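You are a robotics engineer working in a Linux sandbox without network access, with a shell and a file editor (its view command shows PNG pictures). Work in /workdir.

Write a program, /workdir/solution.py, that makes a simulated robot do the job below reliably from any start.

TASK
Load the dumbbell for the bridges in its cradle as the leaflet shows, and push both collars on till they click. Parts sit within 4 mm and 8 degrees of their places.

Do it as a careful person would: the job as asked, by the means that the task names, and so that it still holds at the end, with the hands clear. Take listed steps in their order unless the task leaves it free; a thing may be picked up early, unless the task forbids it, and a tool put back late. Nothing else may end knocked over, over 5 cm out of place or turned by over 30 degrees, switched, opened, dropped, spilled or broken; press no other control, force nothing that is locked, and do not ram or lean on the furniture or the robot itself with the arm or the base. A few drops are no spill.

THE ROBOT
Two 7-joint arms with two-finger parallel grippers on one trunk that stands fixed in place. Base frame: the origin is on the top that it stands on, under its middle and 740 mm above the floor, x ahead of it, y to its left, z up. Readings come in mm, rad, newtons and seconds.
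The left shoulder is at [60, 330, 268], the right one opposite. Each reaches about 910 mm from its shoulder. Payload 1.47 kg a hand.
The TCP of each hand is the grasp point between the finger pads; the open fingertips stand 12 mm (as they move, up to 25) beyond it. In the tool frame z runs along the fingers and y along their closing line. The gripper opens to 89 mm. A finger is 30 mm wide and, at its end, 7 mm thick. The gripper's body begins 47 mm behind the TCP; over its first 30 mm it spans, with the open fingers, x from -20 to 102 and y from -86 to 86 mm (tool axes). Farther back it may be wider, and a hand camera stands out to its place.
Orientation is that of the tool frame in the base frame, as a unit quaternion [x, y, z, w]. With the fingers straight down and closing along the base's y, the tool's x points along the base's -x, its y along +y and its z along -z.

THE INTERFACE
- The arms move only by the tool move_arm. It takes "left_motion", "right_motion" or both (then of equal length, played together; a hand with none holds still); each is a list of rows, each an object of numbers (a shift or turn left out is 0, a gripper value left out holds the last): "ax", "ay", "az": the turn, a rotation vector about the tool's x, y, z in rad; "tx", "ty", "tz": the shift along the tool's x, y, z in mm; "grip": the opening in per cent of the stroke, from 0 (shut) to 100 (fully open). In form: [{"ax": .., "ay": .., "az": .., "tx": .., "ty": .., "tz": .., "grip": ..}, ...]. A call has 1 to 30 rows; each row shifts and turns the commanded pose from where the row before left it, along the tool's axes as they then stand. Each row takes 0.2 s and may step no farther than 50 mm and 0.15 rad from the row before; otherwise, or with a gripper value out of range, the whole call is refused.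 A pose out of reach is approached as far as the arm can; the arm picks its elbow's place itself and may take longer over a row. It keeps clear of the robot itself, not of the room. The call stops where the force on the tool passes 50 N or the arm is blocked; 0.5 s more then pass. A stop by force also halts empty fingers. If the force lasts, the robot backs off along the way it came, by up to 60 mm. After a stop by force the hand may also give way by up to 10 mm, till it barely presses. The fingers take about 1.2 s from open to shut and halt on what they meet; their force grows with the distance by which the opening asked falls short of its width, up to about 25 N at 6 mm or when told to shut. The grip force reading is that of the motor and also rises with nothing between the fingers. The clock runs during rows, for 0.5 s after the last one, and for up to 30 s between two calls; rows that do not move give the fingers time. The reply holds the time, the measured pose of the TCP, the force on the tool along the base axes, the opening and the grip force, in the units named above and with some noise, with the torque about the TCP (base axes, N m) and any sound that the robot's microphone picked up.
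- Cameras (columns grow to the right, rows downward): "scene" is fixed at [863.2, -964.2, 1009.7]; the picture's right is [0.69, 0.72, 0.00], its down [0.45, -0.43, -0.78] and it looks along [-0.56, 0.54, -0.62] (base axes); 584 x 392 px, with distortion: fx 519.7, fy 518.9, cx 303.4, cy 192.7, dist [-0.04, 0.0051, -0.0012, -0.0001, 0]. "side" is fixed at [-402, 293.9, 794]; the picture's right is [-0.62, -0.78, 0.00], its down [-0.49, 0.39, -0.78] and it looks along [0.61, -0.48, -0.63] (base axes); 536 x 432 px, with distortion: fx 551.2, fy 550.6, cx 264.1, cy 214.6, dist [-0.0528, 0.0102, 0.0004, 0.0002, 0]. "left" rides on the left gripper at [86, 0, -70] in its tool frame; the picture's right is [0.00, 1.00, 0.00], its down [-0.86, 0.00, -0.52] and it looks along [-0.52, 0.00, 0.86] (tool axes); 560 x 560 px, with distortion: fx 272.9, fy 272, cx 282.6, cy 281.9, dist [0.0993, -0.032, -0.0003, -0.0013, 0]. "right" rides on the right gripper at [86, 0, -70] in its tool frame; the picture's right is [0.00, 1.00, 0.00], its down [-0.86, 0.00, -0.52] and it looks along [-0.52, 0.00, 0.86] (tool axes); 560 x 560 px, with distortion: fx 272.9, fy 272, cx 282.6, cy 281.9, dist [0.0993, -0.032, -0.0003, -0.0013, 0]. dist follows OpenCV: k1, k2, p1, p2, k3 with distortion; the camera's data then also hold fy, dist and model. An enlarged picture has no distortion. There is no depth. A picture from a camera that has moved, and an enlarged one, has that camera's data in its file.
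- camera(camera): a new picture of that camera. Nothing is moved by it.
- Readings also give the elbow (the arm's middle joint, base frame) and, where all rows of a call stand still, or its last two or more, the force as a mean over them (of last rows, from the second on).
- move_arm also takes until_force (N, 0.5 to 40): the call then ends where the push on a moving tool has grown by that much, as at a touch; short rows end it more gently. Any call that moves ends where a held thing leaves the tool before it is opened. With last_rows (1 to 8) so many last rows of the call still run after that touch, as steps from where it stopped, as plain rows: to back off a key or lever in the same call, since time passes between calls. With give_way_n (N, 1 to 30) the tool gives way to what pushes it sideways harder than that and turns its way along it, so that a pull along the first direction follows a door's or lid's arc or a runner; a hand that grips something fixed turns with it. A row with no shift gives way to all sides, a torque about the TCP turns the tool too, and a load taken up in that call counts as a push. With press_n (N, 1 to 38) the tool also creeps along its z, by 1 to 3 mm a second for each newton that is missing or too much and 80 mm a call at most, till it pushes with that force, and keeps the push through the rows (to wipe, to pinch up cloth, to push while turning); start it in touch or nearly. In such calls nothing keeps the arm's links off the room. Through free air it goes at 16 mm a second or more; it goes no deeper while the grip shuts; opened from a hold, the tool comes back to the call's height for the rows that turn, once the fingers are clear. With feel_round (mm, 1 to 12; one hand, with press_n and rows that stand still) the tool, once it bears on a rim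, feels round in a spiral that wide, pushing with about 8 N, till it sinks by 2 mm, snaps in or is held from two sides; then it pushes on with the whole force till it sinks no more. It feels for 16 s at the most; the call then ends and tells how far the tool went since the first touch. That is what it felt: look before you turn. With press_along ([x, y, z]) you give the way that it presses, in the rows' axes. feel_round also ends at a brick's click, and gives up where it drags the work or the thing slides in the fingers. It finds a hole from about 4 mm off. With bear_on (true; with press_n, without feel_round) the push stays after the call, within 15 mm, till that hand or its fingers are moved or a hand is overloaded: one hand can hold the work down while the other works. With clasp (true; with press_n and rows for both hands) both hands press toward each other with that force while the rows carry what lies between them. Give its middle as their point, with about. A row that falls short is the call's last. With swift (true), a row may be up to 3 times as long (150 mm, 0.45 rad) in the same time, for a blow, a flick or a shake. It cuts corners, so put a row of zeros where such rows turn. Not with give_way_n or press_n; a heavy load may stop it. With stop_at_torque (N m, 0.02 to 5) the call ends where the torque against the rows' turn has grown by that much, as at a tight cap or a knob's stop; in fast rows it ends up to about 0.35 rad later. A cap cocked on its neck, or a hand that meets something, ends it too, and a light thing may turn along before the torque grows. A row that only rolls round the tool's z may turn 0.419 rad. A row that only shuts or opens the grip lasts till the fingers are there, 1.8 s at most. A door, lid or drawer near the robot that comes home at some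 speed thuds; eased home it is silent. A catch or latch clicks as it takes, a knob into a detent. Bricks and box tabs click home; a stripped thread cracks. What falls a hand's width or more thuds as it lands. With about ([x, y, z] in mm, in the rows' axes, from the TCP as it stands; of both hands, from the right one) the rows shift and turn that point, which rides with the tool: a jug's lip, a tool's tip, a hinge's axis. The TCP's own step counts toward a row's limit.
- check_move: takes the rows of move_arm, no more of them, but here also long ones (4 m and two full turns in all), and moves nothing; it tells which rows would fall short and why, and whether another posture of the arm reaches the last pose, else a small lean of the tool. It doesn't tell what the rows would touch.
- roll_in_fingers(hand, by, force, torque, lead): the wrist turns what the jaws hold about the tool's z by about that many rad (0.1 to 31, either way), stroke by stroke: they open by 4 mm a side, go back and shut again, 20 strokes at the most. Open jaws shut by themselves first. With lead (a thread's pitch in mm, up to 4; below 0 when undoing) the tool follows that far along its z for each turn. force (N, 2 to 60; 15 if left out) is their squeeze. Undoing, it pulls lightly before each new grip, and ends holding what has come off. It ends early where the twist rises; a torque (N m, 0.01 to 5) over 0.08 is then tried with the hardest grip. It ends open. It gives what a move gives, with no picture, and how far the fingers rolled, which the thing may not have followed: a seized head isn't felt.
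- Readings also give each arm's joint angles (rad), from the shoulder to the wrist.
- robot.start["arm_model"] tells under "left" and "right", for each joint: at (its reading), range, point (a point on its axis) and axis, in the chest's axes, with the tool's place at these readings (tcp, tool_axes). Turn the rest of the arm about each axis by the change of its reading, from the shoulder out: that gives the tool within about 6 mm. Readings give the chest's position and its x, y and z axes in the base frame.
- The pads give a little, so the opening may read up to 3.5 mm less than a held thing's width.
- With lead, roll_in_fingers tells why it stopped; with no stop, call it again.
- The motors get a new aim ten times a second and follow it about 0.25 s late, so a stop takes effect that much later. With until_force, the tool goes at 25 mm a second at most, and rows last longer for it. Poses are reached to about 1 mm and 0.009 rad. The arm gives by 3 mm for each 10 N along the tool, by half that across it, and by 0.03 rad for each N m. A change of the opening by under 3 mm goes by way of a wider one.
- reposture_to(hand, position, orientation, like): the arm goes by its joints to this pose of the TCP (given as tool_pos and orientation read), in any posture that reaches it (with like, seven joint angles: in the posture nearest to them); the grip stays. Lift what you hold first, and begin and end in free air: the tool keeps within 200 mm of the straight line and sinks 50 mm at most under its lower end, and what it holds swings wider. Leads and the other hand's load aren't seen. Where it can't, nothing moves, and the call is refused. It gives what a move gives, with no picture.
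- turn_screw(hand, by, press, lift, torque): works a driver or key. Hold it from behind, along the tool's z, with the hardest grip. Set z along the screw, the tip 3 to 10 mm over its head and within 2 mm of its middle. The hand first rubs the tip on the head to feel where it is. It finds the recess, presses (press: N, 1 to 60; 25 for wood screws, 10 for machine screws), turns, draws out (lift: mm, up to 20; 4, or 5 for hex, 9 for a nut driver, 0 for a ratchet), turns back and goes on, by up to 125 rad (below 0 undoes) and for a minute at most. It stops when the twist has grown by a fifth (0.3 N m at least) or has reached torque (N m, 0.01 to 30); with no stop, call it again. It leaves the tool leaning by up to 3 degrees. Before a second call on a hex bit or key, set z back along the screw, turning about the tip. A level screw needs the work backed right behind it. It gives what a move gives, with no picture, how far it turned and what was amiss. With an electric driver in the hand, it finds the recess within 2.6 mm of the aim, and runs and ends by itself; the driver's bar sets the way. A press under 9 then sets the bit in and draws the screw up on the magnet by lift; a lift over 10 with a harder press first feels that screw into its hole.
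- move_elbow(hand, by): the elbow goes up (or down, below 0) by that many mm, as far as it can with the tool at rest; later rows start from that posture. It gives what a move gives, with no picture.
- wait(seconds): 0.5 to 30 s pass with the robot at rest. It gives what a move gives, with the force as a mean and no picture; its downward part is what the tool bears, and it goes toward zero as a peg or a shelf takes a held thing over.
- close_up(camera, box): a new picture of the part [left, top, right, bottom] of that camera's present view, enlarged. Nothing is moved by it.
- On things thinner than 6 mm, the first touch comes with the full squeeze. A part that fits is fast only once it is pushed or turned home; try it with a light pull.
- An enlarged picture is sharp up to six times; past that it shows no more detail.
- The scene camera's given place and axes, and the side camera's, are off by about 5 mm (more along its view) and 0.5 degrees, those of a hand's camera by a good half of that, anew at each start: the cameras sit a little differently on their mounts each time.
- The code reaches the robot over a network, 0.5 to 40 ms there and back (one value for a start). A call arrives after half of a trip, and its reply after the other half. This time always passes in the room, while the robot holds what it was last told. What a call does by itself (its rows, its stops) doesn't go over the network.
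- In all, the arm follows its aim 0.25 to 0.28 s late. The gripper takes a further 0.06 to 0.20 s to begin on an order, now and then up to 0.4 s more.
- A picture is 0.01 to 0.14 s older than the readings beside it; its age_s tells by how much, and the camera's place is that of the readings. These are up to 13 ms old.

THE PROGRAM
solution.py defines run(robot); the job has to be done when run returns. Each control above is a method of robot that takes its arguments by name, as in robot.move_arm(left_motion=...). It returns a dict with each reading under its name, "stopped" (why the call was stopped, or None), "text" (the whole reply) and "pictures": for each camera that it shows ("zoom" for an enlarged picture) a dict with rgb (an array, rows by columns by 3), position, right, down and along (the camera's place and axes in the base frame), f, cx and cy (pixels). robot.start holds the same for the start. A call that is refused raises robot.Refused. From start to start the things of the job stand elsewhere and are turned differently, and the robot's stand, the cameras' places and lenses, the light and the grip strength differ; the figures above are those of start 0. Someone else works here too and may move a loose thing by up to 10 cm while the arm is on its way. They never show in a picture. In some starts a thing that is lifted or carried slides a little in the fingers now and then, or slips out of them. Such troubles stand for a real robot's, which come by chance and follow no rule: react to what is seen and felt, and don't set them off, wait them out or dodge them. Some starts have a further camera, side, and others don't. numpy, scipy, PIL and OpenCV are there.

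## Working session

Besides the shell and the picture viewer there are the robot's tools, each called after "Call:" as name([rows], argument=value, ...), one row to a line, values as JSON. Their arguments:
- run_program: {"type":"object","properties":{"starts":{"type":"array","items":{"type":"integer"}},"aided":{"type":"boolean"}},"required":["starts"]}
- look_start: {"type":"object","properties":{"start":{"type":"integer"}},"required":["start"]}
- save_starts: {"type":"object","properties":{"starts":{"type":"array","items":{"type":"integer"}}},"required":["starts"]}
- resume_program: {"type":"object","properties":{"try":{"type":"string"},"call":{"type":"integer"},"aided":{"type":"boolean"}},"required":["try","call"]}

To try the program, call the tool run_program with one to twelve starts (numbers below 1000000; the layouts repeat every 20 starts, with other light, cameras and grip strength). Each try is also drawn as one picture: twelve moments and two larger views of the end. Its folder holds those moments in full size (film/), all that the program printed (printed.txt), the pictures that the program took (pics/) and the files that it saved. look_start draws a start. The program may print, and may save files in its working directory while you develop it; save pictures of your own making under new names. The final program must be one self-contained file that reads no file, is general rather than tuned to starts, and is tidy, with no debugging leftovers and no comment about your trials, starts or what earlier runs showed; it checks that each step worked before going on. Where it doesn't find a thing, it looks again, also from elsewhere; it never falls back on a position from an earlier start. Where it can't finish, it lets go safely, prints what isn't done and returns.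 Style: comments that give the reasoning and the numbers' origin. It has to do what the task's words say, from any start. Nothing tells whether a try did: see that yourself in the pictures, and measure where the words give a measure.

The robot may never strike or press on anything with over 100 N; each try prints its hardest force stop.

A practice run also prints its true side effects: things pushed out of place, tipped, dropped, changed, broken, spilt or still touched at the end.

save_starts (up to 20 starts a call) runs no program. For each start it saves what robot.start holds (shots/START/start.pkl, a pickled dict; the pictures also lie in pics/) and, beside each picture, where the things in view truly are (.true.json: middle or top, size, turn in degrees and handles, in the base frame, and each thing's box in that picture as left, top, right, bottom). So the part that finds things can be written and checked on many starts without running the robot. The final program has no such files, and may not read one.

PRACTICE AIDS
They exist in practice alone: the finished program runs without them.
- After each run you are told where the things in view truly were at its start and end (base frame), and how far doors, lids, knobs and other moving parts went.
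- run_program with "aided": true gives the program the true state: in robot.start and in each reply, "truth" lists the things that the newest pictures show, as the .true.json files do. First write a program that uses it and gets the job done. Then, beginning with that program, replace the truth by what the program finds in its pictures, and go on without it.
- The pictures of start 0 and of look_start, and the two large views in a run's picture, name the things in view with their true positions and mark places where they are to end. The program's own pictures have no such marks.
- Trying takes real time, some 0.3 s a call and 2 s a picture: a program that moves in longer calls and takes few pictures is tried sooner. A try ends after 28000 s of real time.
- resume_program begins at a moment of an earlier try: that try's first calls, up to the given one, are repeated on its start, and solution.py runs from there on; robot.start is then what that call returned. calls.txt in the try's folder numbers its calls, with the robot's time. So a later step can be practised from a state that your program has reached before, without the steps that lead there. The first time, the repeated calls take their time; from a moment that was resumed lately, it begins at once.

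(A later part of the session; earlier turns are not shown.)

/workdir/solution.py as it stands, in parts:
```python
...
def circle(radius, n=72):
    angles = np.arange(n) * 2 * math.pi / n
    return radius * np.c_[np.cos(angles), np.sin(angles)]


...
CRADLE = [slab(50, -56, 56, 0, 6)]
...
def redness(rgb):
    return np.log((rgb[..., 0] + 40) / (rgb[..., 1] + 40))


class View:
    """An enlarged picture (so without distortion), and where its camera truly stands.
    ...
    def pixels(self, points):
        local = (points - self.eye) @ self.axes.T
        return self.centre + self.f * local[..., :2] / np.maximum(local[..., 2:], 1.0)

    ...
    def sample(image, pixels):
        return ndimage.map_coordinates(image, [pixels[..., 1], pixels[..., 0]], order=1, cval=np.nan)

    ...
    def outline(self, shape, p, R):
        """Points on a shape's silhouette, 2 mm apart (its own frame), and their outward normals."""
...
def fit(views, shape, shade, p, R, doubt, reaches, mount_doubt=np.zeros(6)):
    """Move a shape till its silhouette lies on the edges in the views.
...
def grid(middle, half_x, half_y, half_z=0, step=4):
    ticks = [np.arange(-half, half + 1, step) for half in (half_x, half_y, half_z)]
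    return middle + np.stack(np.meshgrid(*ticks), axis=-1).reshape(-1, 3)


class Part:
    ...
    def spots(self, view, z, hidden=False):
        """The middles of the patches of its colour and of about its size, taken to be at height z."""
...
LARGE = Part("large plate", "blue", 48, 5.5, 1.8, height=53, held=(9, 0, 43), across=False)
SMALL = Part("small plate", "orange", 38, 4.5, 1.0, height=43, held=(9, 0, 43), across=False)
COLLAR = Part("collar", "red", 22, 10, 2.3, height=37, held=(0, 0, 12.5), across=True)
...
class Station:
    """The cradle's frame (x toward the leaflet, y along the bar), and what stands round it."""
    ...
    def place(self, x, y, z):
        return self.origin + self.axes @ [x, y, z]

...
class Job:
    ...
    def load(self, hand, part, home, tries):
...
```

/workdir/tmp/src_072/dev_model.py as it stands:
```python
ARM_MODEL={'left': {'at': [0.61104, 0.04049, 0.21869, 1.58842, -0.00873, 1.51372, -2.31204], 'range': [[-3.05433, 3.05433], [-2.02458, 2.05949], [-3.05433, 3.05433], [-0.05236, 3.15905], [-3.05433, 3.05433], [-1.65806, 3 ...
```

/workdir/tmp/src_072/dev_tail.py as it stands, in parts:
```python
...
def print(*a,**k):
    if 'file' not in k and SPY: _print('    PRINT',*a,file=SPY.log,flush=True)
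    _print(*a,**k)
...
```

```bash
cd /workdir; cmp solution.py runs/072_start532/solution.py && echo "solution.py = the tested file"; cat src/c_vision.py; ls runs/072_start532/pics | grep png | head -14 | tr '\n' ' '; cat runs/072_start532/pics/346_zoom.json
```

```text
solution.py = the tested file


# ------------------------------------------------------------------------- shapes and pictures
# A shape is a list of convex lumps, each given by its corners in the thing's own frame, in mm.
# The sizes were measured in close pictures.

def prism(corners, y0, y1):
    return np.array([[x, y, z] for x, z in corners for y in (y0, y1)], float)


def slab(half_x, y0, y1, z0, z1):
    return prism([(-half_x, z0), (half_x, z0), (half_x, z1), (-half_x, z1)], y0, y1)


def circle(radius, n=72):
    angles = np.arange(n) * 2 * math.pi / n
    return radius * np.c_[np.cos(angles), np.sin(angles)]


def disc(radius, half, bevel):
    return np.r_[prism(circle(radius), bevel - half, half - bevel),
                 prism(circle(radius - bevel), -half, half)]


CRADLE = [slab(50, -56, 56, 0, 6)]
for _y in ((41.6, 52.9), (-52.9, -41.6)):  # two uprights, each with two horns beside its notch
    CRADLE += [slab(27.7, *_y, 6, 45.8)]
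    CRADLE += [prism([(s * 16.2, 45.8), (s * 27.7, 45.8), (s * 27.7, 74.2), (s * 22.2, 74.2),
                      (s * 16.2, 64.7)], *_y) for s in (1, -1)]
# The bar's dark handle. The shiny flanges at its ends mirror it, so the dark reaches to their tops.
HANDLE = [np.r_[prism(circle(15), -48, 48), prism([(-8, 18), (8, 18)], -56, 56)]]


def darkness(rgb):
    return -np.log(rgb.mean(axis=-1) + 20)


def blueness(rgb):
    return np.log((rgb[..., 2] + 40) / (rgb[..., 0] + 40))


def redness(rgb):
    return np.log((rgb[..., 0] + 40) / (rgb[..., 1] + 40))


class View:
    """An enlarged picture (so without distortion), and where its camera truly stands.

    mount is the camera's error on its mount, in its own axes: a shift in mm, a turn in mrad.
    gain takes the colour cast out.
    """

    def __init__(self, picture, mount, gain=1.0):
        self.rgb = gain * cv2.GaussianBlur(picture["rgb"].astype(np.float32), (0, 0), 0.8)
        self.f, self.centre = picture["f"], np.array([picture["cx"], picture["cy"]])
        self.given_eye = np.array(picture["position"], float)
        self.given_axes = Rotation.from_matrix([picture[k] for k in ("right", "down", "along")]).as_matrix()
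        self.remount(mount)

    def remount(self, mount):
        self.mount = mount
        self.eye = self.given_eye + mount[:3] @ self.given_axes
        self.axes = Rotation.from_rotvec(-mount[3:] / 1000).as_matrix() @ self.given_axes

    def pixels(self, points):
        local = (points - self.eye) @ self.axes.T
        return self.centre + self.f * local[..., :2] / np.maximum(local[..., 2:], 1.0)

    def at_height(self, pixel, z):
        ray = np.r_[(np.asarray(pixel) - self.centre) / self.f, 1] @ self.axes
        return self.eye + ray * (z - self.eye[2]) / min(ray[2], -1e-6)

    def scale(self, point):
        """Pixels to a mm at that point."""
        return self.f / ((point - self.eye) @ self.axes[2])

    @staticmethod
    def sample(image, pixels):
        return ndimage.map_coordinates(image, [pixels[..., 1], pixels[..., 0]], order=1, cval=np.nan)

    def cover(self, shape, p, R, margin):
        """The pixels of a shape, and of margin mm round it."""
        image = np.zeros(self.rgb.shape[:2], np.uint8)
        if (p - self.eye) @ self.axes[2] > 80:  # else it is beside or behind the camera
            for lump in shape:
                hull = cv2.convexHull(self.pixels(p + lump @ R.T).round().astype(np.int32))
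                cv2.fillConvexPoly(image, hull, 1)
                cv2.polylines(image, [hull], True, 1, max(1, round(2 * margin * self.scale(p))))
        return image > 0

    def outline(self, shape, p, R):
        """Points on a shape's silhouette, 2 mm apart (its own frame), and their outward normals."""
        step = 2 * self.scale(p)
        corners = [self.pixels(p + lump @ R.T).astype(np.float32) for lump in shape]
        rings = [cv2.convexHull(c, returnPoints=False)[:, 0] for c in corners]
        points, normals = [], []
        for k, (lump, c, ring) in enumerate(zip(shape, corners, rings)):
            ring = np.r_[ring, ring[0]]
            sides = np.diff(c[ring], axis=0)
            ends = np.r_[0, np.cumsum(np.linalg.norm(sides, axis=1))]
            for s in np.arange(step / 2, ends[-1], step):
                i = np.searchsorted(ends, s) - 1
                part = (s - ends[i]) / (ends[i + 1] - ends[i])
                normal = np.array([sides[i, 1], -sides[i, 0]]) / (ends[i + 1] - ends[i])
                beyond = tuple(map(float, c[ring[i]] + part * sides[i] + step * normal))
                if all(cv2.pointPolygonTest(corners[m][rings[m]], beyond, False) < 0
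                       for m in range(len(shape)) if m != k):
                    points.append(lump[ring[i]] * (1 - part) + lump[ring[i + 1]] * part)
                    normals.append(normal)
        return np.reshape(points, (-1, 3)), np.reshape(normals, (-1, 2))

    def edges(self, shade, pixels, normals, reach):
        """Where the shade falls most steeply along each normal, and by how much it falls there."""
        steps = np.arange(-reach - 3, reach + 3.01, 0.5)
        profile = self.sample(shade, pixels[:, None] + normals[:, None] * steps[:, None])
        fall = np.nan_to_num(-ndimage.gaussian_filter1d(profile, 2.5, axis=1, order=1))[:, 6:-6]
        best, rows = fall.argmax(axis=1), np.arange(len(pixels))
        drop = np.nan_to_num(profile[rows, best] - profile[rows, best + 12])
        return pixels + normals * steps[best + 6][:, None], drop


def fit(views, shape, shade, p, R, doubt, reaches, mount_doubt=np.zeros(6)):
    """Move a shape till its silhouette lies on the edges in the views.

    doubt is how far the first guess may be off: a shift (mm) and a turn (degrees) in the base's
    axes; 0 holds a value fixed. mount_doubt frees the camera's mount too. reaches are the mm
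    searched for an edge, round by round. Returns the pose and the share of the outline that fits.
    """
    shades = [shade(view.rgb) for view in views]
    doubt, mount = np.r_[doubt, mount_doubt], views[0].mount
    free = doubt > 0

    def placed(x):
        change = np.zeros(12)
        change[free] = x * doubt[free]
        if free[6:].any():
            for view in views:
                view.remount(mount + change[6:])
        return p + change[:3], Rotation.from_rotvec(np.radians(change[3:6])).as_matrix() @ R

    def gaps(x, found):
        at, axes = placed(x)
        return np.concatenate([((view.pixels(at + points @ axes.T) - edge) * normals).sum(axis=1)
                               / view.scale(p) for view, points, normals, edge in found])

    x = np.zeros(free.sum())
    trust = 1.2 if free[6:].any() else 0.3  # a view's points share its pose's noise, 0.25 mm
    for reach in reaches:
        at, axes = placed(x)
        found, count = [], 0
        for view, image in zip(views, shades):
            points, normals = view.outline(shape, at, axes)
            edge, drop = view.edges(image, view.pixels(at + points @ axes.T), normals,
                                    max(2, round(reach * view.scale(p))))
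            clear = drop > 0.12  # grain and soft shadows stay under this
            found.append((view, points[clear], normals[clear], edge[clear]))
            count += len(points)
        soft = max(0.3, reach / 5)  # wider gaps than this count less and less: they are other edges
        x = least_squares(lambda x: np.r_[soft * np.arcsinh(gaps(x, found) / soft), trust * x], x).x
    near = max(0.7, 1.0 / views[0].scale(p))  # 0.7 mm, or a pixel in a far picture
    return *placed(x), (np.abs(gaps(x, found)) < near).sum() / max(count, 1)


def search(views, shades, shape, places, turns, solid=True):
    """The place and turn at which a shape stands out best; shades are high where it may be.

    A solid shape must also be so in its middle.
    """
    best = -np.inf, None, None
    cells = np.floor((places[:, :2] - places[:, :2].min(axis=0)) / 64)
    for cell in np.unique(cells, axis=0):  # the silhouette changes little within such a cell
        some = places[(cells == cell).all(axis=1)]
        for R in turns:
            scores = 0
            for view, shade in zip(views, shades):
                points, normals = view.outline(shape, some.mean(axis=0), R)
                pixels = view.pixels(some[:, None] + points[::3] @ R.T)
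                across = 4 * view.scale(some[0]) * normals[::3]
                inside, outside = view.sample(shade, pixels - across), view.sample(shade, pixels + across)
                if solid:
                    inside = np.minimum(inside, view.sample(shade, view.pixels(some))[:, None])
                scores = scores + np.clip(np.nan_to_num(inside - outside), -0.5, 0.5).mean(axis=1)
            if scores.max() > best[0]:
                best = scores.max(), some[scores.argmax()], R
    return best[1:]


def grid(middle, half_x, half_y, half_z=0, step=4):
    ticks = [np.arange(-half, half + 1, step) for half in (half_x, half_y, half_z)]
    return middle + np.stack(np.meshgrid(*ticks), axis=-1).reshape(-1, 3)
000_left.png 000_right.png 000_scene.png 000_side.png 009_zoom.png 014_zoom.png 018_zoom.png 021_zoom.png 032_zoom.png 035_zoom.png 039_zoom.png 044_zoom.png 046_zoom.png 053_zoom.png {"position": [260.5, -461.7, 193.1], "right": [-0.9945, -0.0003, 0.1044], "down": [0.0537, 0.8563, 0.5137], "along": [-0.0895, 0.5165, -0.8516], "f": 1072.8, "cx": 279.9, "cy": 323.9, "age_s": 0.032}
```

```bash
cd /workdir && cat > tmp/f532.py <<'E'
import sys,json; sys.path.insert(0,'.')
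from solution import *
from PIL import Image
np.set_printoptions(precision=2,suppress=True)
D='runs/072_start532/pics/'
def pic(n):
    j=json.load(open(f'{D}{n:03d}_zoom.json')); j['rgb']=np.array(Image.open(f'{D}{n:03d}_zoom.png').convert('RGB')); return j
vs=[View(pic(n),np.zeros(6)) for n in (32,35,39)]
p,R,s=fit(vs,CRADLE,darkness,np.array([124.6,-50,0]),np.eye(3),[6,6,0,0,0,2],[9,6,4,2,1.5,1.5],mount_doubt=[2,2,4,4,4,4])
m=vs[0].mount; print('cradle',p,s,'mount',m)
st=Station(p,R,[])
v=View(pic(44),m); t=v.pixels(grid(st.place(70,-200,0),110,220))
g=140/np.array([np.nanmedian(v.sample(v.rgb[...,c],t)) for c in range(3)]); print('gain',g)
v=View(pic(44),m,g)
for part in (LARGE,SMALL,COLLAR): print(part.name,part.spots(v,part.height))
p0=[q for q in COLLAR.spots(v,37) if q[0]<320 and q[1]<-300][0]
v=View(pic(346),m,g)
seen,RR,share=fit([v],COLLAR.shape,COLLAR.shade,p0,R,[8,8,0,0,0,3],[9,5,3,1.5,1.5]); print('from',p0,'seen',seen,share)
im=np.clip(pic(346)['rgb'],0,255).astype(np.uint8).copy()
for q,c in ((seen,(0,255,0)),(np.array([243,-374,37.]),(0,0,255))):
    pts,_=v.outline(COLLAR.shape,q,RR)
    for u in v.pixels(q+pts@RR.T): cv2.circle(im,tuple(int(x) for x in u.round()),2,c,-1)
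red=redness(v.rgb); red=np.clip((red+0.1)*200,0,255).astype(np.uint8)
Image.fromarray(np.hstack([im,np.dstack([red]*3)])).save('tmp/f532.png')
E
python tmp/f532.py
```

```text
cradle [124.71 -50.08   0.  ] 0.9318955732122588 mount [-0.4  -1.07 -5.39 -0.35 -1.23  1.48]
gain [0.94 1.02 1.32]
large plate [array([250.2 , 182.56,  53.  ]), array([249.3 , 131.87,  53.  ])]
small plate [array([250.16, 232.84,  43.  ]), array([-217.22, -248.83,   43.  ]), array([-245.26,  165.32,   43.  ]), array([-401.54, -276.9 ,   43.  ]), array([-853.34, -706.7 ,   43.  ]), array([-792.44,   64.52,   43.  ])]
collar [array([245.9 , 278.57,  37.  ])]Traceback (most recent call last):
  File "/workdir/tmp/f532.py", line 16, in <module>
    p0=[q for q in COLLAR.spots(v,37) if q[0]<320 and q[1]<-300][0]
       ~~~~~~~~~~~~~~~~~~~~~~~~~~~~~~~~~~~~~~~~~~~~~~~~~~~~~~~~~^^^
IndexError: list index out of range
```

View /workdir/tmp/f532.png

```text
The path /workdir/tmp/f532.png does not exist. Please provide a valid path.
```

```bash
cd /workdir && sed -i 's/pic(44)/pic(46)/g' tmp/f532.py && python tmp/f532.py
```

```text
cradle [124.71 -50.08   0.  ] 0.9318955732122588 mount [-0.4  -1.07 -5.39 -0.35 -1.23  1.48]
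gain [0.87 1.07 1.45]
large plate [array([ 249.41, -280.03,   53.  ]), array([ 248.39, -229.37,   53.  ]), array([-237.94, -178.  ,   53.  ])]
small plate [array([ 246.57, -328.97,   43.  ]), array([-167.05, -622.44,   43.  ]), array([-420.8 , -922.97,   43.  ]), array([-224.25, -457.13,   43.  ]), array([-252.1 , -213.12,   43.  ]), array([-302.19, -133.86,   43.  ]), array([-498.98,  -47.25,   43.  ]), array([-731.78,    2.35,   43.  ]), array([-732.83, -615.44,   43.  ])]
collar [array([ 244.3 , -375.16,   37.  ]), array([-223.52, -826.95,   37.  ]), array([-424.76, -943.27,   37.  ])]
from [ 244.3  -375.16   37.  ] seen [ 242.94 -374.4    37.  ] 0.8235294117647058
```

View /workdir/tmp/f532.png

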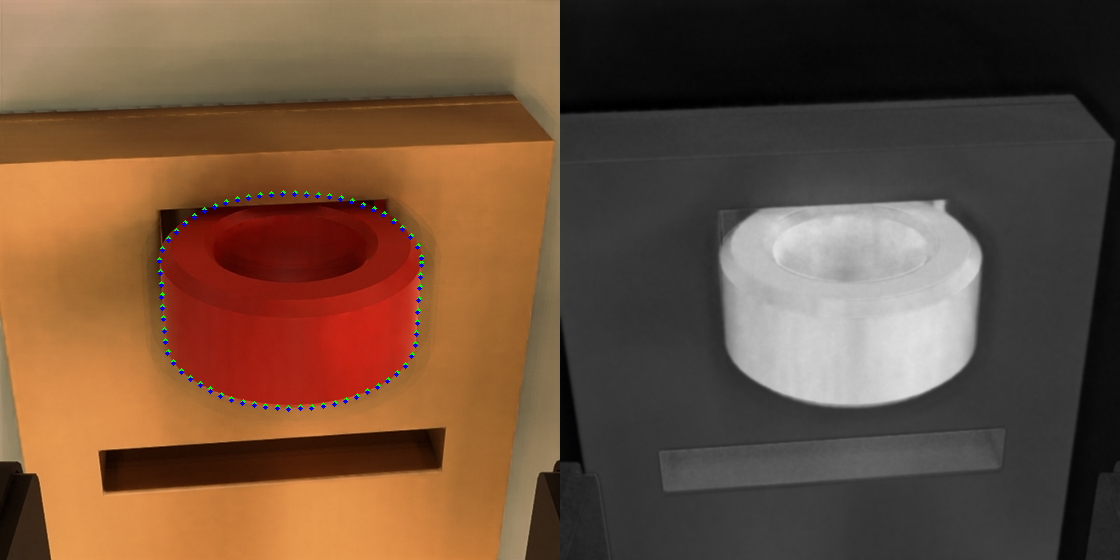

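```bash
cd /workdir && cat > solution.py <<'E'
def show(tag, r):
    print(tag, r["time"], r["right_tool_pos"], r["right_orientation"], r["right_ft_force"], r["right_width"],
          r["right_joint angles"], r["stopped"], "|", r["text"].split("time:")[0][:300])
def run(robot):
    show("306", robot.start)
    show("in", robot.move_arm(right_motion=[{"tz": 40 / 7}] * 7, until_force=8))
    show("shut", robot.move_arm(right_motion=[{"grip": 0}]))
E
```

```text
(no output)
```

Call:
resume_program(try="072_start532", call=306)

```text
start 532: the program ran to its end; ended at 472 s after 2 calls; force stops 0; side effects: bell collar right is still touched; picture: runs/074_start532/film.png
truly, at the start (base frame, mm): dumbbell bar middle [264.0, -43.0, 20.0], turned 172.0 degrees; large weight plate middle [248.0, 136.0, 53.0], turned 180.0 degrees; large weight plate middle [248.0, 182.0, 53.0], turned -180.0 degrees; small weight plate middle [247.0, 228.0, 43.0], turned 180.0 degrees; large weight plate middle [248.0, -236.0, 53.0], turned 180.0 degrees; large weight plate middle [248.0, -282.0, 53.0], turned 180.0 degrees; small weight plate middle [243.0, -328.0, 43.0], turned 0.0 degrees; lock collar middle [243.0, 274.0, 37.0], turned 180.0 degrees; lock collar middle [243.0, -374.0, 37.0], turned 0.0 degrees; leaflet middle [416.0, -50.0, 133.0], turned -90.0 degrees; leaflet middle [671.0, -50.0, 133.0], turned 90.0 degrees
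truly, at the end (base frame, mm): dumbbell bar middle [124.0, -50.0, 62.0], turned 180.0 degrees; large weight plate middle [124.0, 21.0, 60.0], turned 180.0 degrees; large weight plate middle [124.0, 32.0, 60.0], turned 180.0 degrees; small weight plate middle [125.0, 42.0, 60.0], turned 180.0 degrees; large weight plate middle [125.0, -120.0, 60.0], turned 180.0 degrees; large weight plate middle [125.0, -131.0, 60.0], turned 180.0 degrees; small weight plate middle [124.0, -141.0, 61.0], turned 180.0 degrees; lock collar middle [243.0, 274.0, 37.0], turned -180.0 degrees; lock collar middle [246.0, -374.0, 37.0], turned -1.0 degrees; leaflet middle [416.0, -50.0, 133.0], turned -90.0 degrees
306 467.9 [248.1, -374.6, 89.8] [0.707, -0.706, -0.037, 0.037] [-0.2, -0.3, 0.2] 55.8 [-0.216, -0.75, 0.007, 3.065, -0.023, 0.929, 1.372] None | 
in 470.1 [245.9, -374.2, 50.2] [0.707, -0.706, -0.037, 0.037] [-0.6, 0.7, 3.5] 55.8 [-0.223, -0.583, 0.01, 3.121, -0.024, 0.705, 1.374] None | 
shut 471.9 [247.4, -374.3, 51.5] [0.707, -0.706, -0.033, 0.035] [-0.1, 1.4, 4.8] 42.9 [-0.222, -0.59, 0.012, 3.122, -0.024, 0.703, 1.375] None |
```

```bash
cd /workdir && cp tmp/final_072.py solution.py && cmp solution.py runs/072_start532/solution.py && echo restored; python -c "
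exec(open('src/dev_model.py').read()); print(ARM_MODEL['right']['range'])"
```

```text
restored
[[-3.05433, 3.05433], [-2.02458, 2.05949], [-3.05433, 3.05433], [-0.05236, 3.15905], [-3.05433, 3.05433], [-1.65806, 3.10669], [-3.05433, 3.05433]]
```

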